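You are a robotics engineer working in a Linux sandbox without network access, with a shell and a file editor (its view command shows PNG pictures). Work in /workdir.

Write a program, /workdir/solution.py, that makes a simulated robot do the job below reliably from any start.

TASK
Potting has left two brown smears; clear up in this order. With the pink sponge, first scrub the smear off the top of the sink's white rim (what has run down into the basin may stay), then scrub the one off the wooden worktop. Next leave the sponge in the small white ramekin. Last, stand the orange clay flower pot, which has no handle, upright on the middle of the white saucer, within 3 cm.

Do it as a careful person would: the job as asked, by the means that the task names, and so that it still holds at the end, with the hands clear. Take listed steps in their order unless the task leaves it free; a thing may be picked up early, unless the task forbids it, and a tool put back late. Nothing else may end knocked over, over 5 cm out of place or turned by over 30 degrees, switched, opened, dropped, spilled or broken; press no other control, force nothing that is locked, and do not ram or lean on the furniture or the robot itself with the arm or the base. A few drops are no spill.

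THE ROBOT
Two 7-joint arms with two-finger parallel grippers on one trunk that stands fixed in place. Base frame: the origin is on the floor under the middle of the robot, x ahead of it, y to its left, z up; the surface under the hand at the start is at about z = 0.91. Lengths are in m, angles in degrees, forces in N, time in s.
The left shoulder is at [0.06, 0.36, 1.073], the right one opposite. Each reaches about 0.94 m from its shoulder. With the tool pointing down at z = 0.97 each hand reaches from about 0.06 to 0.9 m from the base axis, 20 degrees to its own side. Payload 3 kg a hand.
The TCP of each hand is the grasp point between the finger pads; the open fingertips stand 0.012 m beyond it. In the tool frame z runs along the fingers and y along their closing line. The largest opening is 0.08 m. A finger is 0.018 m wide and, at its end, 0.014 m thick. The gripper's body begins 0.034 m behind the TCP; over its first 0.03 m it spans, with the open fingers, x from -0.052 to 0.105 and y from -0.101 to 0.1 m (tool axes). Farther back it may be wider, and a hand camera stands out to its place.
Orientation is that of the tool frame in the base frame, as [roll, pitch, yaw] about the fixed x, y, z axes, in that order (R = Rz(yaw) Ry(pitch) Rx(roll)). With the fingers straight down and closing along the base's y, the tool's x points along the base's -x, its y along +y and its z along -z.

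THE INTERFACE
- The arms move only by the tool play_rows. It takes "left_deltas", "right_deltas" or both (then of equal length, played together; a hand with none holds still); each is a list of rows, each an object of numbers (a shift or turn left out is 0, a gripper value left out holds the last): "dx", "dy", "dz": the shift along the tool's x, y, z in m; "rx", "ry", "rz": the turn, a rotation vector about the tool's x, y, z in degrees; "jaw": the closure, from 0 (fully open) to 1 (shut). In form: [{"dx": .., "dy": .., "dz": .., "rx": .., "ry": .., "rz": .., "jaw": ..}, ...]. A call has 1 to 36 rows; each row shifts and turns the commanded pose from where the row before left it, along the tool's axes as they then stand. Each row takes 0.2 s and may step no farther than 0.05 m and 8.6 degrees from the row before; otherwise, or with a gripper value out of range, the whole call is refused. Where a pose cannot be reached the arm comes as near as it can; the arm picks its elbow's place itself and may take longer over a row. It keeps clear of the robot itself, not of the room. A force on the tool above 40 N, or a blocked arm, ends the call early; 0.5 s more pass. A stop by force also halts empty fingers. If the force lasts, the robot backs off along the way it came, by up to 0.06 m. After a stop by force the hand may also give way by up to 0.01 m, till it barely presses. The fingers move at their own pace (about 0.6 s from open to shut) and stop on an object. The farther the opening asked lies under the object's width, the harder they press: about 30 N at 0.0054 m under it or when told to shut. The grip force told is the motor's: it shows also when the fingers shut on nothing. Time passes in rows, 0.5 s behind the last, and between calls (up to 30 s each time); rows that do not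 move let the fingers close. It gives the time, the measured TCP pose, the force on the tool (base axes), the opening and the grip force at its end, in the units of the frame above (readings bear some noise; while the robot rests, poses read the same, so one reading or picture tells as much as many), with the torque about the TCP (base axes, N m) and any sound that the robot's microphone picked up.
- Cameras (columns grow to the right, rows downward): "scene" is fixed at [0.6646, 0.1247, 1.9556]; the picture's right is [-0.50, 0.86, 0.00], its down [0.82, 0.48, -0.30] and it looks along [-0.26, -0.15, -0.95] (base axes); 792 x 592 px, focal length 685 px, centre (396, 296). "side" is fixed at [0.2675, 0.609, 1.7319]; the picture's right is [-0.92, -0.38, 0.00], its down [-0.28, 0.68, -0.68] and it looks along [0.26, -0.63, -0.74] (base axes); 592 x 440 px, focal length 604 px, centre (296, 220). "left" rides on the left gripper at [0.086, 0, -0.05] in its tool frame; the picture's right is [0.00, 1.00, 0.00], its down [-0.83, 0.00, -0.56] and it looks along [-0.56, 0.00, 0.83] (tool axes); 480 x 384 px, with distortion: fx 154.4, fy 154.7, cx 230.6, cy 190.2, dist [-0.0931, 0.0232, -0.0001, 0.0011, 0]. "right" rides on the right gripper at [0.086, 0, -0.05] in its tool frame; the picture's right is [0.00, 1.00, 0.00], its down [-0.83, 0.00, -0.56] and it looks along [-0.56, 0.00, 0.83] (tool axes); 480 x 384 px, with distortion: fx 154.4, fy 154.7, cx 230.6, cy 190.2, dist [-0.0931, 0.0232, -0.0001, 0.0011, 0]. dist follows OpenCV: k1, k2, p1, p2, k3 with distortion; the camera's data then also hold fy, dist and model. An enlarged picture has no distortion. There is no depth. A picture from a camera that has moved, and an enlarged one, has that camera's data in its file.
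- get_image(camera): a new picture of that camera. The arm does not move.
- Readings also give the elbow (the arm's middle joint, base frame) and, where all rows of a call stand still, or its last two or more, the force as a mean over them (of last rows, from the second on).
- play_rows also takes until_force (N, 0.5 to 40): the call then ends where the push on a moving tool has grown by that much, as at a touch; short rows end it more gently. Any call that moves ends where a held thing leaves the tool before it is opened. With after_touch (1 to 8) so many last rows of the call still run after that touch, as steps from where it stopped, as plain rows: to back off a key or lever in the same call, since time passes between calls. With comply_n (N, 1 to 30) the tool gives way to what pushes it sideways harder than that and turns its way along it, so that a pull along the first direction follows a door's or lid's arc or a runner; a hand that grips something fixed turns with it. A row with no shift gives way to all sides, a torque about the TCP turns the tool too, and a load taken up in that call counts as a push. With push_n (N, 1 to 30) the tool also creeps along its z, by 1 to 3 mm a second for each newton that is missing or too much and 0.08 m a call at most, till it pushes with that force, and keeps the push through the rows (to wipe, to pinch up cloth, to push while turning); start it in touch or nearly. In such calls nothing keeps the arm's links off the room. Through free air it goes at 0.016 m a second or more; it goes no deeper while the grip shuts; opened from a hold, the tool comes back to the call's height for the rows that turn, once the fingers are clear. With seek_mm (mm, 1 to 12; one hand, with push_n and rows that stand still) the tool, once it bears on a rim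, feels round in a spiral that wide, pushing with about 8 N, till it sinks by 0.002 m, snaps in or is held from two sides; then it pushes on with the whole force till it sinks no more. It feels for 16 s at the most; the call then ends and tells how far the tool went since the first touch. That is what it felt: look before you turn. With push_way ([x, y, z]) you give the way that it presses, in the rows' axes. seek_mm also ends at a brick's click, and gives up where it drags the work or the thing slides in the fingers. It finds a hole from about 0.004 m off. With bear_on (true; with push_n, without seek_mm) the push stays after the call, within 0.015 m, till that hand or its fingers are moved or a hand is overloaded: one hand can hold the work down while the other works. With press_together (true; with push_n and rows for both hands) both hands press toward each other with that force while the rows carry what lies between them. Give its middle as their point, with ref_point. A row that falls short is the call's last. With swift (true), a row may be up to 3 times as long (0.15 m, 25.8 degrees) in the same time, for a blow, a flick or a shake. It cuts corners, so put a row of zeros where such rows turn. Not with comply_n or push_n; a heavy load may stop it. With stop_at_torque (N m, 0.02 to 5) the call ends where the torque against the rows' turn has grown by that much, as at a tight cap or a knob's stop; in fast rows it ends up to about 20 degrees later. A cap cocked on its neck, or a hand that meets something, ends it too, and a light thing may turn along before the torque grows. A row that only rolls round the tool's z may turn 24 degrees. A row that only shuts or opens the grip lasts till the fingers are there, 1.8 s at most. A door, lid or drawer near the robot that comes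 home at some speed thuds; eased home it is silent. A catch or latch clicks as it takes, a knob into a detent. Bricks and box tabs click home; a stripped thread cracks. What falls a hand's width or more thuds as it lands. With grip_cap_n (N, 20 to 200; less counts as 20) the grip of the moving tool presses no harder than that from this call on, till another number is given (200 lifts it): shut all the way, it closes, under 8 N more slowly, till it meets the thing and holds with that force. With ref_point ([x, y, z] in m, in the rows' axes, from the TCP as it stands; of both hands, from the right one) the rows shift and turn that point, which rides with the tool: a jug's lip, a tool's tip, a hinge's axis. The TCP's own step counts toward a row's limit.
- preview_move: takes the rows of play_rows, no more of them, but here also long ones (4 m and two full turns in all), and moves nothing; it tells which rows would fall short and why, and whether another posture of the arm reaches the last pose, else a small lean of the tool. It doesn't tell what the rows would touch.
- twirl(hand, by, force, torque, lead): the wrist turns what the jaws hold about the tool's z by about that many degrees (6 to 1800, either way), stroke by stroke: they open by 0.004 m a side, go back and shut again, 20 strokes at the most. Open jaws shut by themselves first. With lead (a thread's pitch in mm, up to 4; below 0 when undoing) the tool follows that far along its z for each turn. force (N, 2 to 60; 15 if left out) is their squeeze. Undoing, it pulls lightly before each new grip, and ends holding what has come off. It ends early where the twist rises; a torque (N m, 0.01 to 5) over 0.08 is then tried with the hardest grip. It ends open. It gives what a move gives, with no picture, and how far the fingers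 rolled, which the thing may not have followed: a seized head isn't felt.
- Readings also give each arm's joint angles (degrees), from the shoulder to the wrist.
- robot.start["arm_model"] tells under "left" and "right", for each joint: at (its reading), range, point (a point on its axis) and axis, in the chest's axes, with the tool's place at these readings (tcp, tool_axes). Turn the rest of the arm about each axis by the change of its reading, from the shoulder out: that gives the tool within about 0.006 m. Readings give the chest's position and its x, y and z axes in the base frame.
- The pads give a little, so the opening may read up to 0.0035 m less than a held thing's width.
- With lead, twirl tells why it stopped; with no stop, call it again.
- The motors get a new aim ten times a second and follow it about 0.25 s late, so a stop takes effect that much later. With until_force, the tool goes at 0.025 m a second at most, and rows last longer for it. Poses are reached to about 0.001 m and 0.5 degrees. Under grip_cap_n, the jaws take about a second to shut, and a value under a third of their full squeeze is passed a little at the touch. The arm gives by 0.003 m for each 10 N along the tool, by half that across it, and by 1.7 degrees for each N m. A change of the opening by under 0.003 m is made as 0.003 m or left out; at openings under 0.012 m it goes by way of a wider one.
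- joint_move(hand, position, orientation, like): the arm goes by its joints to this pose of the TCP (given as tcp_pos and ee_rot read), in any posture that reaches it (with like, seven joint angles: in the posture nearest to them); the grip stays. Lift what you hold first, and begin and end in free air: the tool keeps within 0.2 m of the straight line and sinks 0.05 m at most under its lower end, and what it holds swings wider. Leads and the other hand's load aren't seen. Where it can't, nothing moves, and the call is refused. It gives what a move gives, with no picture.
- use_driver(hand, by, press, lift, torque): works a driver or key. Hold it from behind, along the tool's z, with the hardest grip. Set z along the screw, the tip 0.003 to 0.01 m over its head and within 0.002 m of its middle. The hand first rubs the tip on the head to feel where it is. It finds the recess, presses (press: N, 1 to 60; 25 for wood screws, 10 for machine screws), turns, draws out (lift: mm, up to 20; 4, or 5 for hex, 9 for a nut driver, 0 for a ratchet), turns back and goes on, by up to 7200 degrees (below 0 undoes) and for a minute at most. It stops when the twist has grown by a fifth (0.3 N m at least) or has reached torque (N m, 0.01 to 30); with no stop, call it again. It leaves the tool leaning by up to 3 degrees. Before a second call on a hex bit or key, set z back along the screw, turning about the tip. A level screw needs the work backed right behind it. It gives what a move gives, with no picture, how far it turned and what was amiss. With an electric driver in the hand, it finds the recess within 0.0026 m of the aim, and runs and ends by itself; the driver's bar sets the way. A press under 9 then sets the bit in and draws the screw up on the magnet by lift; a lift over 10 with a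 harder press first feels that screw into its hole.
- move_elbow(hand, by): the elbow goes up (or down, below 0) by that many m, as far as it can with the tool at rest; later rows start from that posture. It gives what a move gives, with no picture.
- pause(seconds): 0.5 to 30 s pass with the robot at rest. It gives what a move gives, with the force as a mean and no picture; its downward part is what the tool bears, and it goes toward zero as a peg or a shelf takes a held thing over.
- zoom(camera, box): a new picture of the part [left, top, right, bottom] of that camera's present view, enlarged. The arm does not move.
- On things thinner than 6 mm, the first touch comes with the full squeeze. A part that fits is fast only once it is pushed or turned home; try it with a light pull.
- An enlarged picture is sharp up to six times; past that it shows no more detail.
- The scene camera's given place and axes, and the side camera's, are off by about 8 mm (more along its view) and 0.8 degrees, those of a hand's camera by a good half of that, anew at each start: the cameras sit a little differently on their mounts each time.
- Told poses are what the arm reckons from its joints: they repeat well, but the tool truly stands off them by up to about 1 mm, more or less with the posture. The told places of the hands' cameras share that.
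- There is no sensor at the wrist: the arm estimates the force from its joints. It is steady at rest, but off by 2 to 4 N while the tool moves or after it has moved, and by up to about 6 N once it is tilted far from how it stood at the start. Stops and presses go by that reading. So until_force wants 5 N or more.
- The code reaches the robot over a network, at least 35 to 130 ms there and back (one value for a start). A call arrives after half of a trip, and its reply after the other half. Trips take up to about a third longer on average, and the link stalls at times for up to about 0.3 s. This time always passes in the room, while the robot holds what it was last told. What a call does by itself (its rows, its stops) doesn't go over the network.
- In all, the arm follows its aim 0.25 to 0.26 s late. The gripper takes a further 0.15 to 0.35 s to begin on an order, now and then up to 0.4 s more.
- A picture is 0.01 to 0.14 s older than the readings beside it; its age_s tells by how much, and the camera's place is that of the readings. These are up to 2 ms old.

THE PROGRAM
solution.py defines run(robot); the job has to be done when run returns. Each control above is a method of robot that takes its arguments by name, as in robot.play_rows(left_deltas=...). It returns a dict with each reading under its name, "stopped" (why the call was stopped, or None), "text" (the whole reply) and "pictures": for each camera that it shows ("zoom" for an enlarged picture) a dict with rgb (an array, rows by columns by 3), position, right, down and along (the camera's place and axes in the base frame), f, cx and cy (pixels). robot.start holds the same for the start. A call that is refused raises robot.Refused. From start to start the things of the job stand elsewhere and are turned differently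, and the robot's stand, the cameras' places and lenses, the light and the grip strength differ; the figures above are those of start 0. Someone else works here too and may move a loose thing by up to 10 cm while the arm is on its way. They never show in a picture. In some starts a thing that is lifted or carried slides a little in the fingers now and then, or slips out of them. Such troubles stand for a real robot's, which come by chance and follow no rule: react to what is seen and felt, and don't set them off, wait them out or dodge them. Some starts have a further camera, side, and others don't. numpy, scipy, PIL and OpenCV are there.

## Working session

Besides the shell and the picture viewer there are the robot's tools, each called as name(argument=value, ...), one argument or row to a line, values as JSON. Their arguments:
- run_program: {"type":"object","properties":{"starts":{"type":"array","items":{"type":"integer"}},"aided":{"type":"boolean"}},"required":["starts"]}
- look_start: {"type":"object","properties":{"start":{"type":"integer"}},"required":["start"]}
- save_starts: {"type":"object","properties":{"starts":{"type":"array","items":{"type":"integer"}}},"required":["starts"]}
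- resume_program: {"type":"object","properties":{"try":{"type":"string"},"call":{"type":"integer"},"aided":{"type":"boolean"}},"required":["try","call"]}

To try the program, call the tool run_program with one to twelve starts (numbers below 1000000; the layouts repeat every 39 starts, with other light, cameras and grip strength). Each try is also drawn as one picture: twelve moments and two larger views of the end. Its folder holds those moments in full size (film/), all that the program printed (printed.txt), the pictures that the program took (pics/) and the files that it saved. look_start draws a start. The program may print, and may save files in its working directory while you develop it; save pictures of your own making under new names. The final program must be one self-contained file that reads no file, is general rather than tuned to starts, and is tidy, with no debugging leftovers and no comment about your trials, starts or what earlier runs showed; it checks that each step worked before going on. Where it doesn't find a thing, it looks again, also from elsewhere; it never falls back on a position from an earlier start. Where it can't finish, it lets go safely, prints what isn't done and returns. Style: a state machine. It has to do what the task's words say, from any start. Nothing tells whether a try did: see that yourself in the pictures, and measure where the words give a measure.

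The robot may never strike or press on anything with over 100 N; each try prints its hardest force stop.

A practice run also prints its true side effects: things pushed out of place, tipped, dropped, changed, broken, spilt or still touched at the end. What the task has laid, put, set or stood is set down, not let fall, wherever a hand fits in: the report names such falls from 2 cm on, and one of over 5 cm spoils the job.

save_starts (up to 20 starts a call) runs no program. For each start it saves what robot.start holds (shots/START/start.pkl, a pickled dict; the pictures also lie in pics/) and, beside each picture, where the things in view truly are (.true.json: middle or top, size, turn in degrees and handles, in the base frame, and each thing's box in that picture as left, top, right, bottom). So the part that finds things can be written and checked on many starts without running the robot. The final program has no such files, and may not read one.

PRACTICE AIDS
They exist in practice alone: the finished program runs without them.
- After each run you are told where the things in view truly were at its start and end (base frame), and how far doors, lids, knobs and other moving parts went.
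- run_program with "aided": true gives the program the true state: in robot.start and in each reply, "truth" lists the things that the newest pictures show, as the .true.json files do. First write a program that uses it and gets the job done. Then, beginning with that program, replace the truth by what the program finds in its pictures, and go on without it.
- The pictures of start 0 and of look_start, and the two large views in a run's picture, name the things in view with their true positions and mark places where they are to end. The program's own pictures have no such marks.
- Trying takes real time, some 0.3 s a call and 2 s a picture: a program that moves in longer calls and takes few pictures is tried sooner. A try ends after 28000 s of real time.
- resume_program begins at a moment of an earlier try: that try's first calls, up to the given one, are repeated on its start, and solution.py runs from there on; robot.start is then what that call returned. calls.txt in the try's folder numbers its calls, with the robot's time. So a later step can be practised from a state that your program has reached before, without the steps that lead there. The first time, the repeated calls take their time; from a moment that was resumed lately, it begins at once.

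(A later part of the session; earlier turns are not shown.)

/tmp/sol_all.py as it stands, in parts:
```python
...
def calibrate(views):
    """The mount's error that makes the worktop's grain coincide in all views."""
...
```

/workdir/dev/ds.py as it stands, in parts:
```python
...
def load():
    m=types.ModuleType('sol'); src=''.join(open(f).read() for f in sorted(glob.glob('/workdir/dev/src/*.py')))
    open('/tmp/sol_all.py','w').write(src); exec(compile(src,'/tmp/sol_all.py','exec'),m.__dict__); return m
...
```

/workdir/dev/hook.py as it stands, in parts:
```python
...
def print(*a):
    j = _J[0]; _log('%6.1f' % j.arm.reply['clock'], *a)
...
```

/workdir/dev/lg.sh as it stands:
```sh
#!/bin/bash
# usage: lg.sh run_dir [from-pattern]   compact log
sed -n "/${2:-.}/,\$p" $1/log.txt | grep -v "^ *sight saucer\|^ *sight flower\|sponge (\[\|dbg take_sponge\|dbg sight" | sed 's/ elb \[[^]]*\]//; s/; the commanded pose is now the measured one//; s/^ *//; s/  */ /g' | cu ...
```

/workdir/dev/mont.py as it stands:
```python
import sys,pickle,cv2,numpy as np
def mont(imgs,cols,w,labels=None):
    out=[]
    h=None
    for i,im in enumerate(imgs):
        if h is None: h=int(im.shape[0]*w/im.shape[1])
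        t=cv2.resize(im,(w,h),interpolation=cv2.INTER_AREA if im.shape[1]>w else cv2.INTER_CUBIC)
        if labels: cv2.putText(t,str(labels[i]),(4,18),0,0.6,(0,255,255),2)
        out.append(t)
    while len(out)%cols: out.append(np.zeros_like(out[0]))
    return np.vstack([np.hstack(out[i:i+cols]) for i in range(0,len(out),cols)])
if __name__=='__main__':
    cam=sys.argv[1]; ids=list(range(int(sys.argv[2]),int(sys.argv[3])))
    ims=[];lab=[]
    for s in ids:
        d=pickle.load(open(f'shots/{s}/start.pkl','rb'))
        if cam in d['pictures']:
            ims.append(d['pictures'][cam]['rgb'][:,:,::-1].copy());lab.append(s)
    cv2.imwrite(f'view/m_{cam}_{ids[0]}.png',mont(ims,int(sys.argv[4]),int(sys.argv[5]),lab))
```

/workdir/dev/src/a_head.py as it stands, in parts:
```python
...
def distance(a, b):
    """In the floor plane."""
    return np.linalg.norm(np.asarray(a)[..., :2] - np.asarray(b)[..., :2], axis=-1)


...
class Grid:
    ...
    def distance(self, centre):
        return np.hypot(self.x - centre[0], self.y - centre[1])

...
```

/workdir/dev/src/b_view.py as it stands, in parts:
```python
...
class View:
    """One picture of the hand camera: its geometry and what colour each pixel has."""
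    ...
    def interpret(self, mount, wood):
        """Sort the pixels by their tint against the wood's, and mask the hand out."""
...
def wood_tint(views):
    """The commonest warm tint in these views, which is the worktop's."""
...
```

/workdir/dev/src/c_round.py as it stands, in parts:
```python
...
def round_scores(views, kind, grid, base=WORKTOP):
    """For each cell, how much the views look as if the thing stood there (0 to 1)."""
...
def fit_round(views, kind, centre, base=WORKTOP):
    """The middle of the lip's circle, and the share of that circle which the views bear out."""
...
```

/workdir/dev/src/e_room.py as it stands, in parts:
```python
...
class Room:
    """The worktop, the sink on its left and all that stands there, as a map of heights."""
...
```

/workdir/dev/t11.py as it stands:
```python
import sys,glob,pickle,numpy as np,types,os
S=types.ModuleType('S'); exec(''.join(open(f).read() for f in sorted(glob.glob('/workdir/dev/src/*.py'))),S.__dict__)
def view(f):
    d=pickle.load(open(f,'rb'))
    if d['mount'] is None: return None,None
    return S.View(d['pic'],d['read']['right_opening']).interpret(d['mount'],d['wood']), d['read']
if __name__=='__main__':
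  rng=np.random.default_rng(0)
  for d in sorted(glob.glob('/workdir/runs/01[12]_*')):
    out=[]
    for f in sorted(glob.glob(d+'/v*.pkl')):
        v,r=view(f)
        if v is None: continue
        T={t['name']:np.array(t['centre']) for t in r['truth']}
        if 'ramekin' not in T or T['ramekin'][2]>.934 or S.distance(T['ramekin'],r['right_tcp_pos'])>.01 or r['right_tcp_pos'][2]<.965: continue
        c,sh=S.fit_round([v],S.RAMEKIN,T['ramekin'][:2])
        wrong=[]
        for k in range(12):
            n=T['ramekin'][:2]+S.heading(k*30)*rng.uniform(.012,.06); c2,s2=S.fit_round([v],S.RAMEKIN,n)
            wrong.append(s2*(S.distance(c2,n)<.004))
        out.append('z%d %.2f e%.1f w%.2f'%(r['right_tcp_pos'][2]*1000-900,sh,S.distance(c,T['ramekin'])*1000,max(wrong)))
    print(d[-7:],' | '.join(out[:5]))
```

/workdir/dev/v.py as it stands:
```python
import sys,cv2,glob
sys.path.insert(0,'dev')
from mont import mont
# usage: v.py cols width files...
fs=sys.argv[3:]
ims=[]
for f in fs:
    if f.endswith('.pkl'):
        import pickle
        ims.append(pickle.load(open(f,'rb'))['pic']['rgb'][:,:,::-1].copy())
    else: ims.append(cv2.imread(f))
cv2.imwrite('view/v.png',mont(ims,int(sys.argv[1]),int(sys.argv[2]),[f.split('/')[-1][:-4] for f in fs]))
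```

View /workdir/view/v.png

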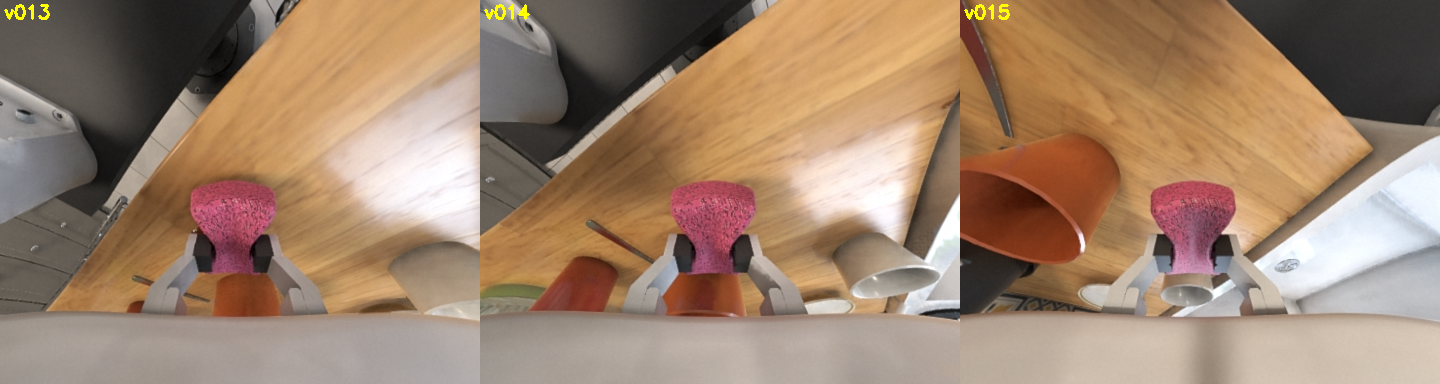

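View /workdir/view/m.png

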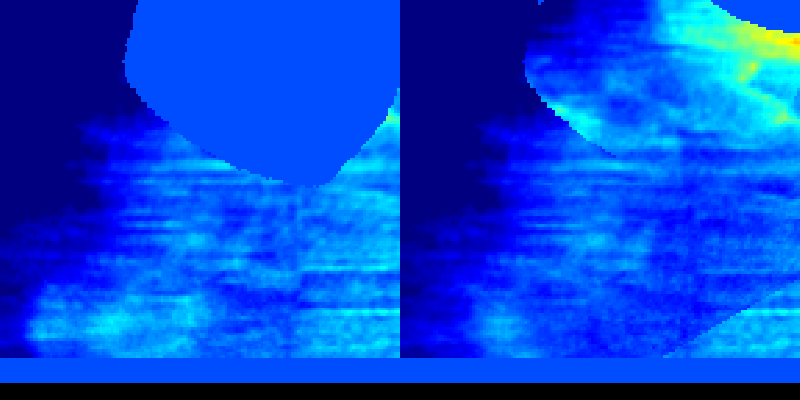

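```bash
cd /workdir && dev/lg.sh runs/015_start30 | cut -c1-220 | head -50; ls runs/015_start30 runs/015_start30/film | head -80 | tr '\n' ' '
```

```text
0.0 CLEAR_THE_WAY
4.2 SURVEY
pic 1 [0.4, -0.22, 1.21, -0.1, -0.0] op 0.08 gf 0.1 F [0.4 1.4 0. ] sponge[0.38, -0.12, 0.923] amekin[0.46, -0.118, 0.933] er pot[0.403, -0.237, 0.95] saucer[0.679, -0.23, 0.92]
pic 2 [0.62, -0.08, 1.212, -0.1, -0.0] op 0.08 gf 0.0 F [ 0.1 2. -0.3] 
pic 3 [0.64, -0.039, 1.19, -89.801, -0.4] op 0.08 gf 0.1 F [-0.4 1.1 0.1] 
pic 4 [0.48, -0.1, 1.191, -90.002, -0.6] op 0.08 gf 0.1 F [2.3 2.4 0.8] 
pic 5 [0.38, -0.0, 1.189, -90.201, 0.5] op 0.08 gf 0.0 F [ 1.3 1.2 -1.6] 
pic 6 [0.38, -0.001, 1.19, 0.402, -0.4] op 0.08 gf 0.1 F [0. 1.2 0.3] 
sight ramekin ([0.4604, -0.1176], 'err', [0.4, 0.4])
dbg rim_smear arr(479, 23) med|.|=0.004 max=0.387
19.4 TAKE_SPONGE
pic 7 [0.437, -0.152, 1.04, -30.1, -0.1] op 0.08 gf 0.0 F [1. 0.5 0.8] er pot[0.35, -0.247, 0.95]
26.8 the flower pot has moved
sight ramekin ([0.4609, -0.1172], 'err', [0.9, 0.8])
26.8 setback: no room for the fingers round the sponge
26.8 RECOVER
28.1 TAKE_SPONGE
pic 8 [0.414, -0.176, 1.04, -60.399, 0.1] op 0.08 gf 0.1 F [ 0.9 1.3 -0.5] er pot[0.33, -0.25, 0.95]
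29.9 the flower pot has moved
sight ramekin ([0.4609, -0.1178], 'err', [0.9, 0.2])
pic 9 [0.395, -0.12, 0.966, 0.177, -14.8] op 0.08 gf 0.2 F [-0.8 1.8 1.8] 
sight ramekin ([0.4614, -0.1165], 'err', [1.4, 1.5])
pic 10 [0.395, -0.119, 0.936, 0.153, -15.3] op 0.08 gf 0.1 F [-0.3 1.2 1.3] 
STOP stopped in row 4 (right hand): the held thing left the tool [ 0.3958 -0.1195 0.936 0.1524 -15.2002] [0.9 1.5 2.9] 0.0419 3.8
pic 11 [0.396, -0.119, 0.95, 0.152, -15.2] op 0.049 gf 2.3 F [0.8 2.8 0.7] sponge[0.379, -0.12, 0.932]
sight ramekin None
44.3 LAY_SPONGE_DOWN
pic 12 [0.346, -0.123, 0.961, 30.023, -14.9] op 0.049 gf 2.0 F [1.1 1.8 0.7] sponge[0.332, -0.131, 0.943]
dbg check_load 0.9730885311871227
53.5 TAKE_SPONGE
pic 13 [0.403, -0.09, 1.04, 30.0, -0.1] op 0.0797 gf 0.1 F [ 0.6 2.2 -0.4] sponge[0.333, -0.13, 0.923]
sight ramekin ([0.4605, -0.117], 'err', [0.5, 1.0])
pic 14 [0.334, -0.129, 0.965, -59.3, -0.1] op 0.0576 gf 0.0 F [-0.2 1.8 1. ] 
pic 15 [0.333, -0.129, 0.936, -58.8, -0.1] op 0.0576 gf 0.0 F [0. 1.6 0.7] 
STOP stopped in row 4 (right hand): the held thing left the tool [ 0.3335 -0.1295 0.937 -58.7998 -0.1 ] [-0.4 1.5 2.4] 0.0256 5.2
pic 16 [0.334, -0.13, 0.951, -58.7, 0.0] op 0.0253 gf 4.6 F [ 0.7 1.8 -2.4] sponge[0.334, -0.131, 0.934]
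70.1 SCRUB_RIM
pic 17 [0.331, -0.035, 0.974, -90.2, -0.1] op 0.0253 gf 4.5 F [ 2. 1.1 -0.8] sponge[0.331, -0.036, 0.957]
dbg check_load 0.9722785665990534
pic 18 [0.33, -0.1, 0.984, -89.9, 0.2] op 0.0253 gf 4.6 F [ 0.3 2. -1.5] sponge[0.33, -0.101, 0.968]
dbg check_load 0.9737947253485637
sight ramekin ([0.4619, -0.119], 'err', [1.9, -1.0])
dbg rim_smear arr(135, 23) med|.|=0.012 max=0.030
95.8 SCRUB_WORKTOP
pic 19 [0.288, -0.214, 1.033, -90.0, 0.0] op 0.0253 gf 4.1 F [0.6 1.7 0.7] sponge[0.288, -0.216, 1.016]
dbg check_load 0.9555812417437253
sight ramekin ([0.4618, -0.1179], 'err', [1.8, 0.1])
STOP stopped in row 7 (right hand): the force on the tool passed its limit at 58 N (the readings are from after the stop) [ 0.2926 -0.212 1.003 -90.1126 -0.4004] [1.4 0.1 5.7] 0.0253 7.9
101.7 setback: stopped in row 7 (right hand): the force on the tool passed its limit at 58 N (the readings are from after the stop)
101.7 RECOVER
runs/015_start30: calls.txt film film.png log.txt map006_rim_smear.npy map018_rim_smear.npy pics printed.txt solution.py v001.pkl v002.pkl v003.pkl v004.pkl v005.pkl v006.pkl v007.pkl v008.pkl v009.pkl v010.pkl v011.pkl v012.pkl v013.pkl v014.pkl v015.pkl v016.pkl v017.pkl v018.pkl v019.pkl v020.pkl v021.pkl v022.pkl v023.pkl v024.pkl v025.pkl v026.pkl v027.pkl v028.pkl v029.pkl v030.pkl v031.pkl v032.pkl v033.pkl v034.pkl v035.pkl v036.pkl v037.pkl v038.pkl v039.pkl v040.pkl v041.pkl v042.pkl v043.pkl v044.pkl v045.pkl v046.pkl v047.pkl v048.pkl v049.pkl v050.pkl v051.pkl v052.pkl v053.pkl v054.pkl v055.pkl v056.pkl  runs/015_start30/film: 00_0s.png 01_16s.png 02_42s.png 03_53s.png 04_74s.png 05_100s.png 06_117s.png 07_139s.png 08_165s.png 09_185s.png 10_219s.png 11_252s.png 
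```

```bash
cd /workdir && head -60 runs/015_start14/log.txt | cut -c1-250
```

```text
   0.0 CLEAR_THE_WAY
   4.0 SURVEY
       pic 1 [0.4, -0.219, 1.21, 0.0, -0.0] op 0.08 gf 0.1 F [ 0.  -0.5 -0.2] elb [-0.06 -0.37  1.38]  sponge[0.38, 0.03, 0.923] amekin[0.589, 0.014, 0.933] er pot[0.472, 0.008, 0.95] saucer[0.747, -0.043, 0.92]
       pic 2 [0.619, -0.082, 1.21, 0.0, -0.0] op 0.08 gf 0.1 F [ 1.   0.5 -0.1] elb [ 0.2  -0.31  1.36] 
       pic 3 [0.64, -0.04, 1.189, -89.9, -0.1] op 0.08 gf 0.1 F [-0.8 -0.8 -1. ] elb [ 0.22 -0.27  1.34] 
       pic 4 [0.481, -0.099, 1.19, -90.0, -0.1] op 0.08 gf 0.1 F [-0.3 -1.2  0.9] elb [ 0.02 -0.13  1.3 ] 
       pic 5 [0.38, -0.0, 1.189, -90.001, 0.3] op 0.08 gf 0.0 F [-0.3  0.2 -0.3] elb [-0.06 -0.13  1.27] 
       pic 6 [0.379, -0.0, 1.19, -0.2, 0.0] op 0.08 gf 0.1 F [0.4 1.5 1.2] elb [-0.05 -0.2   1.33] 
         sight saucer None
  22.4   setback: the saucer was not found
  22.4 RECOVER
  22.4 SURVEY
       pic 7 [0.372, -0.192, 1.221, -0.099, 0.1] op 0.08 gf 0.0 F [0.7 1.  1.1] elb [-0.08 -0.17  1.29] 
       pic 8 [0.591, -0.051, 1.219, 0.303, -0.2] op 0.08 gf 0.0 F [-0.9 -0.1 -0.6] elb [ 0.14 -0.17  1.32] 
       pic 9 [0.612, -0.012, 1.201, -90.102, -0.4] op 0.08 gf 0.1 F [ 0.4 -0.1  0.4] elb [ 0.17 -0.13  1.27] 
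       pic 10 [0.452, -0.071, 1.2, -90.1, -0.3] op 0.08 gf 0.1 F [ 1.1 -0.8 -0.4] elb [-0.01 -0.12  1.28] 
       pic 11 [0.352, 0.028, 1.2, -89.802, 0.4] op 0.08 gf 0.1 F [ 1.  -1.7  0.8] elb [-0.07 -0.12  1.25] 
       pic 12 [0.351, 0.029, 1.2, -0.2, 0.1] op 0.08 gf 0.1 F [ 0.5 -1.   0.2] elb [-0.07 -0.18  1.32] 
         sight saucer None
  37.5   setback: the saucer was not found
  37.5 RECOVER
  37.5 SURVEY
       pic 13 [0.4, -0.261, 1.23, -0.099, 0.2] op 0.08 gf 0.2 F [-0.9  0.6 -0.2] elb [-0.05 -0.17  1.32] 
       pic 14 [0.621, -0.119, 1.229, 0.2, -0.1] op 0.08 gf 0.0 F [ 0.3  0.5 -0.9] elb [ 0.16 -0.2   1.34] 
       pic 15 [0.64, -0.08, 1.209, -90.2, 0.1] op 0.08 gf 0.0 F [ 0.5 -0.3  0.6] elb [ 0.19 -0.15  1.29] 
       pic 16 [0.48, -0.141, 1.21, -89.901, -0.4] op 0.08 gf 0.1 F [0.4 0.  0.1] elb [ 0.02 -0.13  1.3 ] 
       pic 17 [0.379, -0.04, 1.21, -90.1, 0.1] op 0.08 gf 0.1 F [-0.6 -1.8  1.6] elb [-0.06 -0.13  1.27] 
       pic 18 [0.381, -0.04, 1.21, 0.3, -0.2] op 0.08 gf 0.0 F [-1.4 -0.5  1.1] elb [-0.06 -0.19  1.33] 
         sight saucer None
  53.4   setback: the saucer was not found
  53.4 RECOVER
  53.4 SURVEY
       pic 19 [0.427, -0.191, 1.241, -0.2, 0.2] op 0.08 gf 0.0 F [-0.2 -1.2 -0.1] elb [-0.04 -0.2   1.34] 
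       pic 20 [0.648, -0.052, 1.24, -0.2, -0.1] op 0.08 gf 0.0 F [ 1.  -1.1  0.6] elb [ 0.22 -0.19  1.31] 
       pic 21 [0.668, -0.01, 1.22, -89.7, 0.2] op 0.08 gf 0.0 F [ 0.2  0.1 -1.1] elb [ 0.26 -0.18  1.26] 
       pic 22 [0.509, -0.073, 1.22, -90.2, -0.3] op 0.08 gf 0.1 F [ 0.6  0.3 -0.8] elb [ 0.05 -0.16  1.34] 
       pic 23 [0.408, 0.028, 1.22, -89.801, 0.3] op 0.08 gf 0.0 F [-0.4 -1.3 -0.6] elb [-0.02 -0.15  1.31] 
       pic 24 [0.408, 0.029, 1.22, 0.0, -0.1] op 0.08 gf 0.1 F [ 0.1 -0.4 -0.5] elb [ 0.01 -0.23  1.37] 
         sight saucer ([0.747, -0.043], 'err', [0.0, -0.0])
         sight flower pot ([0.4716, 0.0092], 'err', [-0.4, 1.2])
         sight ramekin ([0.5886, 0.0148], 'err', [-0.4, 0.8])
         sponge ([0.3792, 0.0304, 0.9225], 89.4, np.float64(0.025), 0.94)
         dbg rim_smear arr(481, 23) med|.|=0.005 max=0.385
  69.3 TAKE_SPONGE
       pic 25 [0.437, -0.002, 1.04, -30.3, -0.0] op 0.08 gf 0.2 F [ 0.1 -1.5  1.4] elb [ 0.   -0.18  1.34] 
         sight flower pot ([0.4719, 0.0084], 'err', [-0.1, 0.4])
         sight ramekin None
         sponge ([0.3792, 0.031, 0.9225], 89.7, np.float64(0.025), 0.33)
         sponge ([0.3792, 0.031, 0.9225], 89.7, np.float64(0.025), 0.33)
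       pic 26 [0.379, 0.031, 0.966, -0.2, 14.7] op 0.08 gf 0.1 F [-0.6  0.1 -0.2] elb [-0.05 -0.19  1.33] 
         dbg take_sponge arr(48,) med|.|=0.971 max=2.310
       pic 27 [0.379, 0.031, 0.936, -0.296, 15.101] op 0.08 gf 0.0 F [ 0.4 -0.2  0.7] elb [-0.04 -0.18  1.32] 
         dbg take_sponge arr(35,) med|.|=1.099 max=5.867
       pic 28 [0.379, 0.031, 0.95, -0.278, 15.1] op 0.0499 gf 1.8 F [ 0.1 -0.9 -0.1] elb [-0.04 -0.18  1.33]  sponge[0.38, 0.031, 0.931]
  86.6 LAY_SPONGE_DOWN
       pic 29 [0.352, 0.028, 0.953, 29.279, 15.3] op 0.0499 gf 2.0 F [-0.8  0.7  0.9] elb [-0.02 -0.23  1.36]  sponge[0.353, 0.029, 0.934]
         dbg check_load 0.7130996309963099
  94.8 TAKE_SPONGE
       pic 30 [0.41, -0.004, 1.04, -30.099, -0.1] op 0.08 gf 0.0 F [-0.6 -1.1 -0.8] elb [-0.02 -0.19  1.34]  sponge[0.354, 0.029, 0.923]
         sight flower pot ([0.4726, 0.0083], 'err', [0.6, 0.3])
```

```bash
cd /workdir && python3 dev/v.py 3 480 runs/015_start30/v001.pkl runs/015_start30/v007.pkl runs/015_start30/v008.pkl runs/015_start30/v013.pkl runs/015_start30/v018.pkl runs/015_start30/v019.pkl; cp view/v.png view/a.png; python3 dev/v.py 3 480 runs/015_start14/v00[1-6].pkl
```

```text
(no output)
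```

View /workdir/view/a.png

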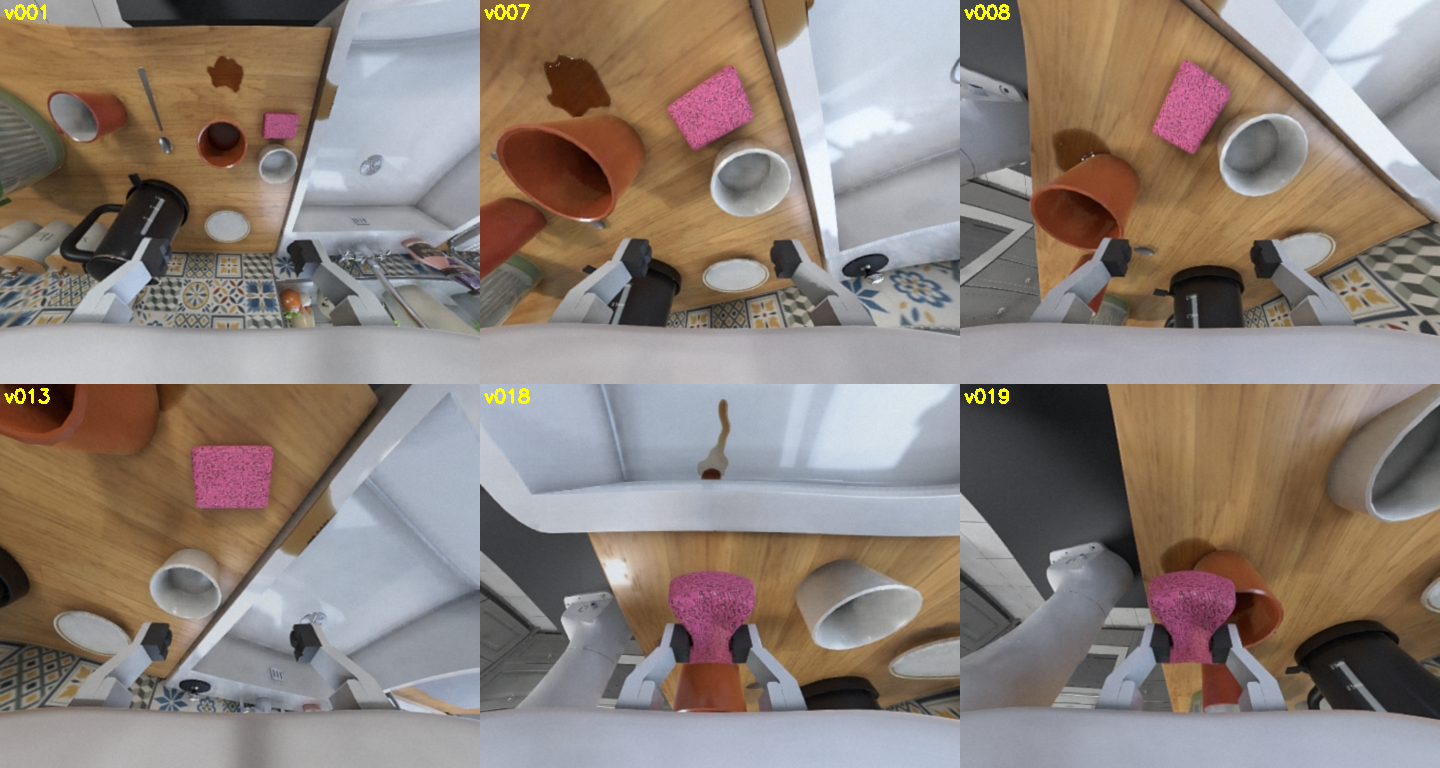

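View /workdir/view/v.png

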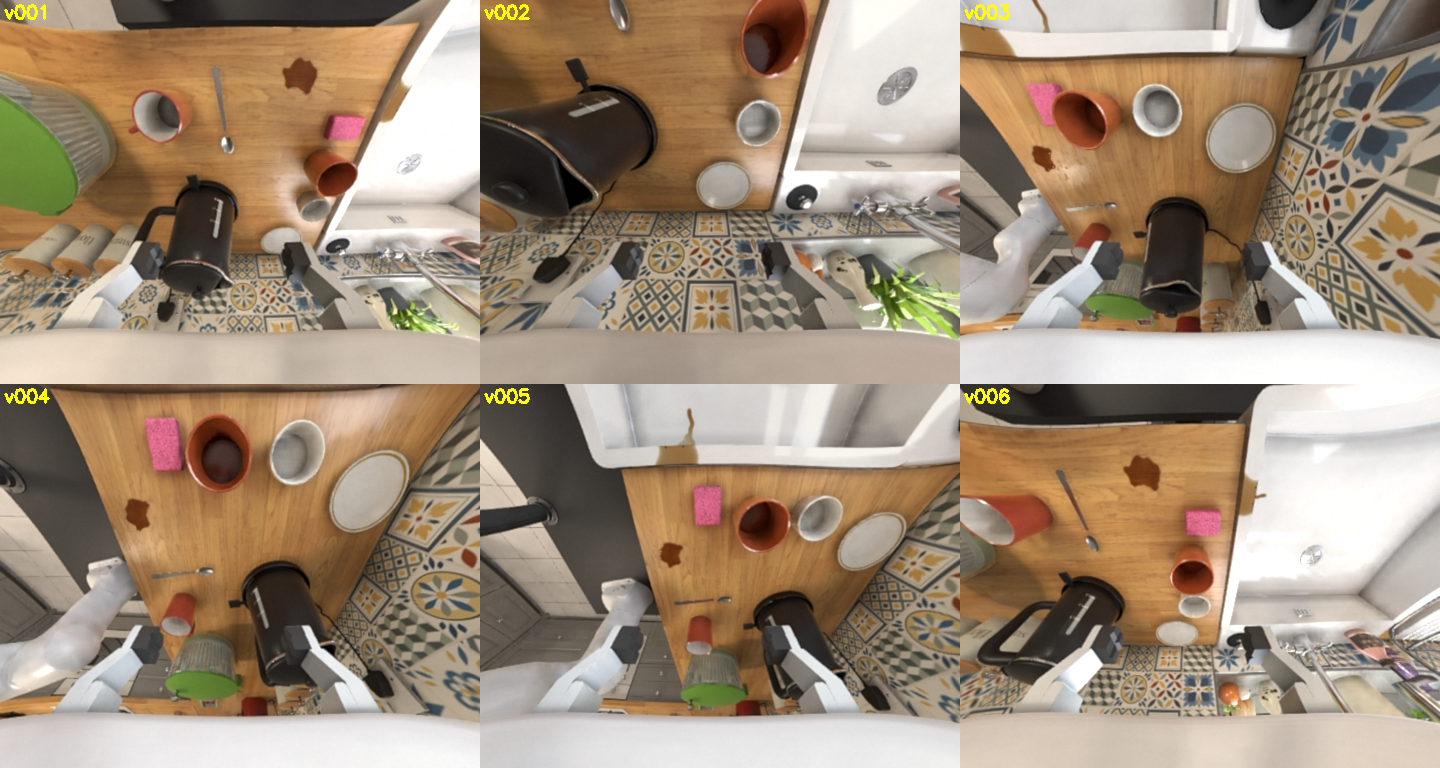

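```bash
cd /workdir && cat dev/ds.py | head -40; python3 - <<'E'
import json,glob,numpy as np
d=json.load(open(glob.glob('shots/30/pics/*scene.true.json')[0])); 
print(json.dumps(d)[:1800])
E
```

```text
import pickle,glob,sys,types,numpy as np,cv2
sys.path.insert(0,'/workdir/dev')
from mont import mont
np.set_printoptions(precision=4,suppress=True,linewidth=170)
def load():
    m=types.ModuleType('sol'); src=''.join(open(f).read() for f in sorted(glob.glob('/workdir/dev/src/*.py')))
    open('/tmp/sol_all.py','w').write(src); exec(compile(src,'/tmp/sol_all.py','exec'),m.__dict__); return m
S=load()
def runs(pat='0[01][09]'): return sorted(glob.glob(f'/workdir/runs/{pat}_start*'))
def dataset(run):
    fs=[f for f in sorted(glob.glob(f'{run}/p0*.pkl')) if 'fingers' not in f]
    D=[pickle.load(open(f,'rb')) for f in fs]
    V=[S.View(d['pic'],.08) for d in D]
    for v,d,f in zip(V,D,fs):
        v.rgb=d['pic']['rgb']; v.tag=f.split('/')[-1][4:-10]; v.truth={t['name']:t for t in d['read']['truth']}
    T={}
    for v in V[::-1]: T.update(v.truth)
    wood=S.wood_tint(V[:3])
    for v in V: v.interpret(np.zeros(6),wood)
    return V,T,wood
{"time_s": 0.0, "things": [{"name": "pink sponge", "centre": [0.38, -0.12, 0.923], "corners": [[0.403, -0.153, 0.924], [0.403, -0.087, 0.924], [0.357, -0.087, 0.924], [0.357, -0.153, 0.924]], "top_z": 0.935, "box": [402, 306, 446, 341]}, {"name": "ramekin", "centre": [0.46, -0.118, 0.933], "size": [0.084, 0.084, 0.045], "yaw": -91.0, "tilt": 0, "foot_top_z": [0.91, 0.955], "box": [405, 251, 455, 303]}, {"name": "flower pot", "centre": [0.403, -0.237, 0.95], "size": [0.09, 0.09, 0.08], "yaw": 83.0, "tilt": 0, "foot_top_z": [0.91, 0.99], "box": [469, 282, 529, 346]}, {"name": "saucer", "centre": [0.679, -0.23, 0.92], "size": [0.14, 0.14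, 0.021], "yaw": -92.0, "tilt": 0, "foot_top_z": [0.91, 0.931], "box": [467, 145, 543, 212]}, {"name": "kettle lid", "centre": [0.605, -0.437, 1.125], "handles": [[0.61, -0.421, 1.148]], "moves": "turns", "axis": [0.94, -0.34, 0.0], "pivot": [0.585, -0.491, 1.125], "now": -0.0, "shut_open": [0.0, 82.0], "box": [627, 136, 689, 172]}, {"name": "kettle switch", "centre": [0.496, -0.452, 0.948], "handles": [[0.491, -0.453, 0.952]], "moves": "turns", "axis": [0.17, -0.99, 0.0], "pivot": [0.535, -0.446, 0.948], "now": 0.0, "shut_open": [0.0, 14.0]}, {"name": "kettle", "centre": [0.595, -0.463, 1.024], "size": [0.219, 0.156, 0.196], "yaw": -110.0, "tilt": 0, "foot_top_z": [0.926, 1.122], "handles": [[0.563, -0.551, 1.039]], "box": [570, 139, 641, 263]}, {"name": "red mug", "centre": [0.356, -0.498, 0.956], "size": [0.117, 0.078, 0.092], "yaw": -70.0, "tilt": 0, "foot_top_z": [0.91, 1.002], "handles": [[0.374, -0.546, 0.962]], "box": [612, 352, 695, 385]}, {"name": "long spoon", "centre": [0.36, -0.38, 0.913], "size": [0.027, 0.17, 0.006], "yaw": -82.0, "tilt": 0, "foot_top_z": [0.91, 0.916], "box": [564, 310, 584, 409]}, {"name": "kettle base", "c
```

```bash
cd /workdir && cat > dev/t16.py <<'E'
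# survey replay on a run folder
import sys,pickle,numpy as np,glob
sys.path.insert(0,'/workdir/dev')
from t11 import S
def survey(d,first=1):
    P=[pickle.load(open('%s/v%03d.pkl'%(d,i),'rb')) for i in range(first,first+6)]
    views=[S.View(p['pic'],p['read']['right_opening']) for p in P]
    wood=S.wood_tint(views)
    mount=S.calibrate([v.interpret(np.zeros(6),wood) for v in views])
    room=S.Room([v.interpret(mount,wood) for v in views])
    T={}
    for p in P:
        for t in p['read'].get('truth') or []: T[t['name']]=np.array(t['centre'])
    return views,room,T
if __name__=='__main__':
  for d in sys.argv[1:]:
    views,room,T=survey(d)
    s=d[-11:]
    for k in (S.SAUCER,S.POT,S.RAMEKIN):
        sc=S.round_scores(views,k,room.grid); near=room.grid.distance(T[k.name])<.006
        far=(room.grid.distance(T[k.name])>.03)&room.worktop
        c,sh=S.fit_round(views,k,T[k.name][:2])
        s+='  %s %.2f (else %.2f) sh %.2f e%.1f'%(k.name[:6],sc[near].max(),sc[far].max(),sh,1000*S.distance(c,T[k.name]))
    print(s,'back %.3f'%(room.back+room.origin[0]-T['pink sponge'][0]))
E
python3 dev/t16.py runs/015_start* runs/012_start* runs/014_*
```

```text
015_start13  saucer 0.82 (else 0.31) sh 1.00 e0.4  flower 0.92 (else 0.28) sh 1.00 e0.4  rameki 0.82 (else 0.30) sh 1.00 e0.8 back 0.459
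015_start14  saucer 0.83 (else 0.27) sh 1.00 e0.2  flower 0.88 (else 0.25) sh 1.00 e1.1  rameki 0.83 (else 0.25) sh 1.00 e0.7 back 0.315
015_start24  saucer 0.83 (else 0.37) sh 1.00 e0.7  flower 0.91 (else 0.26) sh 1.00 e1.3  rameki 0.87 (else 0.31) sh 1.00 e1.5 back 0.458
015_start26  saucer 0.83 (else 0.28) sh 1.00 e1.0  flower 0.94 (else 0.26) sh 1.00 e0.6  rameki 0.83 (else 0.33) sh 1.00 e0.9 back 0.461
015_start30  saucer 0.88 (else 0.21) sh 0.93 e0.3  flower 0.94 (else 0.38) sh 1.00 e0.5  rameki 0.89 (else 0.34) sh 1.00 e0.6 back 0.461
015_start34  saucer 0.84 (else 0.34) sh 1.00 e1.1  flower 0.92 (else 0.22) sh 1.00 e0.0  rameki 0.66 (else 0.32) sh 1.00 e0.3 back 0.460
/015_start5  saucer 0.85 (else 0.39) sh 1.00 e0.9  flower 0.91 (else 0.24) sh 1.00 e0.5  rameki 0.84 (else 0.31) sh 1.00 e0.6 back 0.461
/015_start8  saucer 0.78 (else 0.25) sh 1.00 e0.3  flower 0.90 (else 0.21) sh 1.00 e1.2  rameki 0.86 (else 0.31) sh 1.00 e0.8 back 0.458
/012_start1  saucer 0.84 (else 0.33) sh 1.00 e2.1  flower 0.90 (else 0.23) sh 1.00 e2.3  rameki 0.76 (else 0.33) sh 1.00 e2.0 back 0.459
012_start11  saucer 0.85 (else 0.35) sh 1.00 e2.3  flower 0.92 (else 0.25) sh 1.00 e0.9  rameki 0.80 (else 0.34) sh 1.00 e0.6 back 0.459
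012_start15  saucer 0.78 (else 0.32) sh 1.00 e0.9  flower 0.94 (else 0.31) sh 1.00 e0.2  rameki 0.84 (else 0.28) sh 1.00 e0.9 back 0.458
012_start16  saucer 0.87 (else 0.30) sh 1.00 e0.8  flower 0.89 (else 0.27) sh 1.00 e0.8  rameki 0.79 (else 0.33) sh 1.00 e0.5 back 0.459
/012_start4  saucer 0.84 (else 0.35) sh 1.00 e0.7  flower 0.93 (else 0.30) sh 1.00 e0.2  rameki 0.82 (else 0.33) sh 1.00 e0.7 back 0.461
/012_start6  saucer 0.86 (else 0.32) sh 1.00 e0.4  flower 0.95 (else 0.32) sh 1.00 e0.7  rameki 0.83 (else 0.32) sh 1.00 e0.8 back 0.458
/012_start7  saucer 0.87 (else 0.37) sh 1.00 e0.5  flower 0.91 (else 0.25) sh 1.00 e0.6  rameki 0.74 (else 0.29) sh 1.00 e0.6 back 0.461
/012_start9  saucer 0.83 (else 0.40) sh 1.00 e0.2  flower 0.92 (else 0.25) sh 1.00 e0.6  rameki 0.83 (else 0.32) sh 1.00 e0.6 back 0.459
/014_start0  saucer 0.84 (else 0.27) sh 1.00 e0.4  flower 0.92 (else 0.21) sh 1.00 e0.7  rameki 0.81 (else 0.32) sh 1.00 e0.7 back 0.459
014_start20  saucer 0.84 (else 0.35) sh 1.00 e0.0  flower 0.94 (else 0.30) sh 1.00 e0.8  rameki 0.84 (else 0.32) sh 1.00 e0.7 back 0.458
014_start34  saucer 0.84 (else 0.34) sh 1.00 e1.6  flower 0.92 (else 0.23) sh 1.00 e0.2  rameki 0.66 (else 0.32) sh 1.00 e0.8 back 0.457
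/014_start5  saucer 0.85 (else 0.39) sh 1.00 e0.9  flower 0.91 (else 0.25) sh 1.00 e0.6  rameki 0.83 (else 0.32) sh 1.00 e0.7 back 0.461
```

```bash
cd /workdir && python3 - <<'E'
import json,glob,numpy as np
for s in range(39):
    d=json.load(open(glob.glob('shots/%d/pics/*scene.true.json'%s)[0]))
    T={t['name']:np.array(t['centre']) for t in d['things']}
    o=T['pink sponge'][:2]; sm=o+(-.09,-.11)
    f=lambda n:('%s (%.3f,%.3f) d%.2f'%(n[:3],*(T[n][:2]-o),np.linalg.norm(T[n][:2]-sm))) if n in T else n+' ?'
    print(s,o,f('flower pot'),f('ramekin'),f('saucer'))
E
```

```text
0 [0.43 0.03] flo (0.100,-0.150) d0.19 ram (0.103,-0.050) d0.20 sau (0.335,-0.071) d0.43
1 [ 0.38 -0.02] flo (0.072,-0.106) d0.16 ram (0.123,0.018) d0.25 sau (0.346,-0.094) d0.44
2 [ 0.38 -0.02] flo (0.100,-0.150) d0.19 ram (0.076,-0.043) d0.18 sau (0.314,-0.021) d0.41
3 [ 0.38 -0.02] flo (0.130,-0.116) d0.22 ram (0.134,0.013) d0.26 sau (0.288,-0.015) d0.39
4 [ 0.38 -0.02] flo (0.042,-0.145) d0.14 ram (0.105,-0.029) d0.21 sau (0.311,-0.066) d0.40
5 [ 0.38 -0.02] flo (0.016,-0.183) d0.13 ram (0.127,0.009) d0.25 sau (0.292,-0.079) d0.38
6 [ 0.38 -0.07] flo (0.063,-0.130) d0.15 ram (0.120,0.014) d0.24 sau (0.312,-0.072) d0.40
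7 [ 0.38 -0.02] flo (0.100,-0.150) d0.19 ram (0.189,0.021) d0.31 sau (0.357,-0.108) d0.45
8 [0.38 0.03] flo (0.163,-0.117) d0.25 ram (0.022,-0.098) d0.11 sau (0.324,-0.038) d0.42
9 [ 0.43 -0.02] flo (0.102,-0.120) d0.19 ram (0.096,0.011) d0.22 sau (0.291,-0.026) d0.39
10 [ 0.53 -0.07] flo (0.067,-0.099) d0.16 ram (0.096,0.021) d0.23 sau (0.304,-0.070) d0.40
11 [ 0.43 -0.02] flo (0.100,-0.150) d0.19 ram (0.091,-0.032) d0.20 sau (0.320,-0.098) d0.41
12 [ 0.43 -0.07] flo (0.127,-0.124) d0.22 ram (0.189,0.006) d0.30 sau (0.393,-0.033) d0.49
13 [ 0.43 -0.07] flo (0.116,-0.127) d0.21 ram (0.085,0.016) d0.22 sau (0.388,-0.021) d0.49
14 [0.38 0.03] flo (0.092,-0.022) d0.20 ram (0.209,-0.016) d0.31 sau (0.367,-0.073) d0.46
15 [ 0.38 -0.07] flo (0.032,-0.173) d0.14 ram (0.218,-0.018) d0.32 sau (0.386,-0.041) d0.48
16 [ 0.53 -0.07] flo (0.118,-0.124) d0.21 ram (0.138,0.019) d0.26 sau (0.300,-0.026) d0.40
17 [ 0.43 -0.07] flo (0.041,-0.143) d0.14 ram (0.112,0.022) d0.24 sau (0.346,-0.033) d0.44
18 [ 0.38 -0.02] flo (0.100,-0.150) d0.19 ram (0.106,-0.025) d0.21 sau (0.362,-0.058) d0.45
19 [ 0.38 -0.07] flo (0.115,-0.102) d0.21 ram (0.141,0.029) d0.27 sau (0.378,-0.012) d0.48
20 [ 0.38 -0.07] flo (0.059,-0.132) d0.15 ram (0.086,0.005) d0.21 sau (0.330,-0.024) d0.43
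21 [ 0.38 -0.02] flo (0.036,-0.181) d0.14 ram (0.097,0.022) d0.23 sau (0.339,-0.005) d0.44
22 [ 0.38 -0.02] flo (0.059,-0.127) d0.15 ram (0.138,0.008) d0.26 sau (0.347,-0.044) d0.44
23 [ 0.38 -0.07] flo (0.100,-0.150) d0.19 ram (0.109,-0.023) d0.22 sau (0.312,-0.105) d0.40
24 [ 0.38 -0.02] flo (0.100,-0.150) d0.19 ram (0.087,0.005) d0.21 sau (0.245,-0.068) d0.34
25 [ 0.43 -0.07] flo (0.033,-0.162) d0.13 ram (0.101,0.010) d0.23 sau (0.306,-0.046) d0.40
26 [0.38 0.03] flo (0.020,-0.150) d0.12 ram (0.089,-0.020) d0.20 sau (0.329,-0.101) d0.42
27 [ 0.43 -0.07] flo (0.047,-0.131) d0.14 ram (0.110,0.028) d0.24 sau (0.326,-0.003) d0.43
28 [ 0.43 -0.07] flo (0.160,-0.123) d0.25 ram (0.099,-0.008) d0.21 sau (0.393,-0.071) d0.48
29 [ 0.43 -0.02] flo (0.085,-0.101) d0.18 ram (0.125,0.026) d0.25 sau (0.328,-0.025) d0.43
30 [ 0.38 -0.12] flo (0.023,-0.117) d0.11 ram (0.080,0.002) d0.20 sau (0.299,-0.110) d0.39
31 [ 0.43 -0.02] flo (0.100,-0.150) d0.19 ram (0.097,0.018) d0.23 sau (0.282,-0.077) d0.37
32 [ 0.38 -0.07] flo (0.097,-0.121) d0.19 ram (0.177,0.008) d0.29 sau (0.342,-0.040) d0.44
33 [ 0.43 -0.02] flo (0.044,-0.115) d0.13 ram (0.106,0.021) d0.24 sau (0.314,-0.092) d0.40
34 [ 0.48 -0.02] flo (0.080,-0.139) d0.17 ram (0.174,0.024) d0.30 sau (0.356,-0.026) d0.45
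35 [0.38 0.03] flo (0.069,-0.121) d0.16 ram (0.116,0.017) d0.24 sau (0.379,-0.055) d0.47
36 [ 0.38 -0.02] flo (0.133,-0.085) d0.22 ram (0.103,0.028) d0.24 sau (0.371,-0.039) d0.47
37 [ 0.43 -0.07] flo (0.073,-0.114) d0.16 ram (0.105,0.020) d0.23 sau (0.252,-0.014) d0.36
38 [ 0.43 -0.07] flo (0.137,-0.109) d0.23 ram (0.150,0.026) d0.28 sau (0.342,-0.004) d0.44
```

```bash
cd /workdir && cat dev/t12.py; python3 dev/t12.py pink runs/015_start5/v010 runs/015_start5/v014 runs/015_start5/v015 runs/015_start5/v016 runs/015_start14/v028 runs/015_start14/v029
```

```text
import sys; sys.path.insert(0,'/workdir/dev')
from t11 import *
import cv2
ims=[]
for f in sys.argv[2:]:
    v,r=view('/workdir/runs/%s.pkl'%f)
    im=pickle.load(open('/workdir/runs/%s.pkl'%f,'rb'))['pic']['rgb'][:,:,::-1].copy()
    cv2.drawContours(im,cv2.findContours(v.open.astype(np.uint8),cv2.RETR_LIST,cv2.CHAIN_APPROX_NONE)[0],-1,(255,0,0),1)
    cv2.drawContours(im,cv2.findContours(v.colours[sys.argv[1]].astype(np.uint8),cv2.RETR_LIST,cv2.CHAIN_APPROX_NONE)[0],-1,(0,255,0),1)
    ims.append(cv2.resize(im[60:340,:400],None,fx=1,fy=1))
cv2.imwrite('/workdir/view/v.png',np.hstack(ims))Traceback (most recent call last):
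  File "/workdir/dev/t12.py", line 6, in <module>
    v,r=view('/workdir/runs/%s.pkl'%f)
        ~~~~^^^^^^^^^^^^^^^^^^^^^^^^^^
  File "/workdir/dev/t11.py", line 4, in view
    d=pickle.load(open(f,'rb'))
                  ~~~~^^^^^^^^
FileNotFoundError: [Errno 2] No such file or directory: '/workdir/runs/runs/015_start5/v010.pkl'
```

View /workdir/view/v.png

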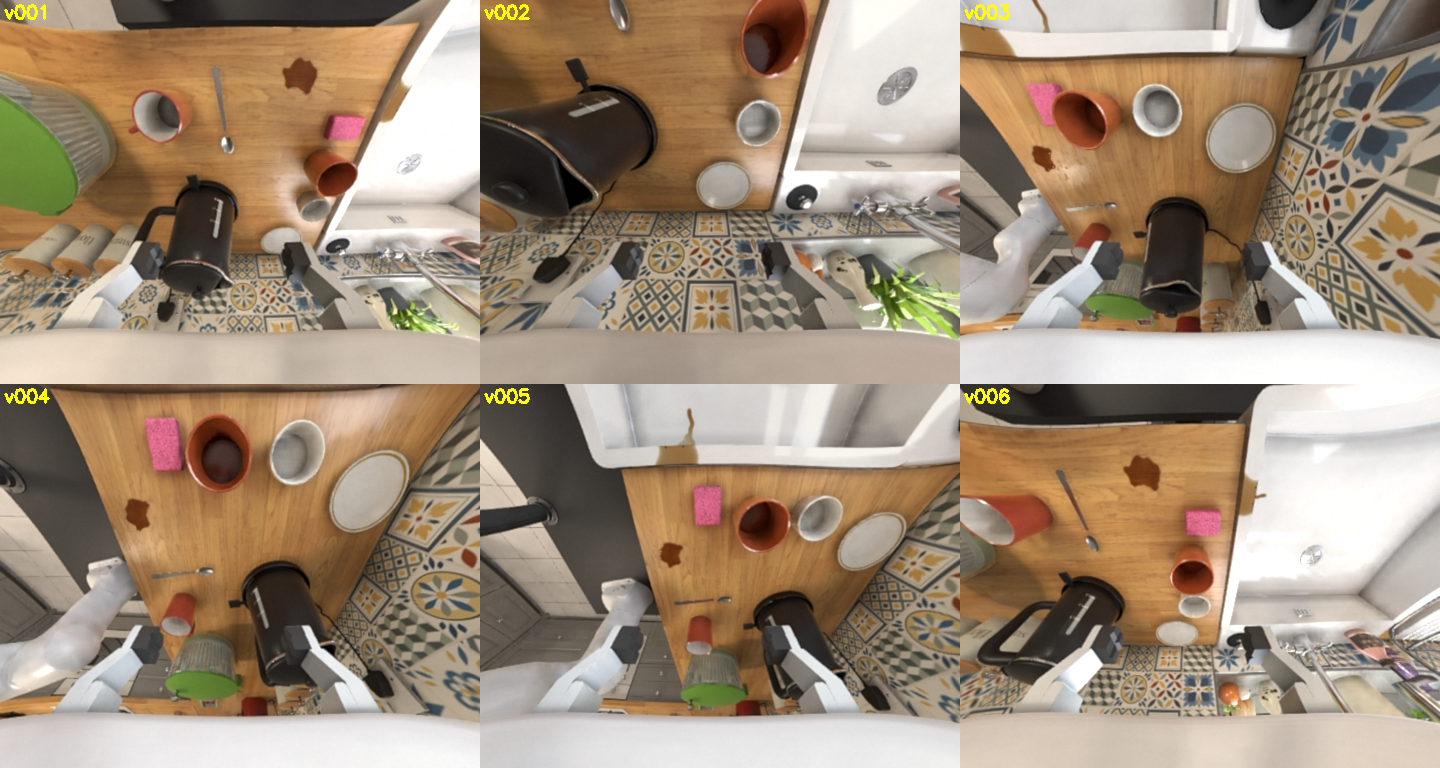

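```bash
cd /workdir && cat > dev/t12.py <<'E'
import sys; sys.path.insert(0,'/workdir/dev')
from t11 import *
import cv2
ims=[]
for f in sys.argv[2:]:
    f='/workdir/runs/%s.pkl'%f.replace('runs/','').replace('.pkl','')
    v,r=view(f)
    im=pickle.load(open(f,'rb'))['pic']['rgb'][:,:,::-1].copy()
    cv2.drawContours(im,cv2.findContours(v.colours[sys.argv[1]].astype(np.uint8),cv2.RETR_LIST,cv2.CHAIN_APPROX_NONE)[0],-1,(0,255,0),1)
    ims.append(cv2.resize(im[140:330,130:340],None,fx=1.2,fy=1.2))
cv2.imwrite('/workdir/view/v.png',np.hstack(ims))
E
python3 dev/t12.py pink runs/015_start5/v010 runs/015_start5/v014 runs/015_start5/v015 runs/015_start5/v016 runs/015_start14/v028 runs/015_start14/v029
```

```text
(no output)
```

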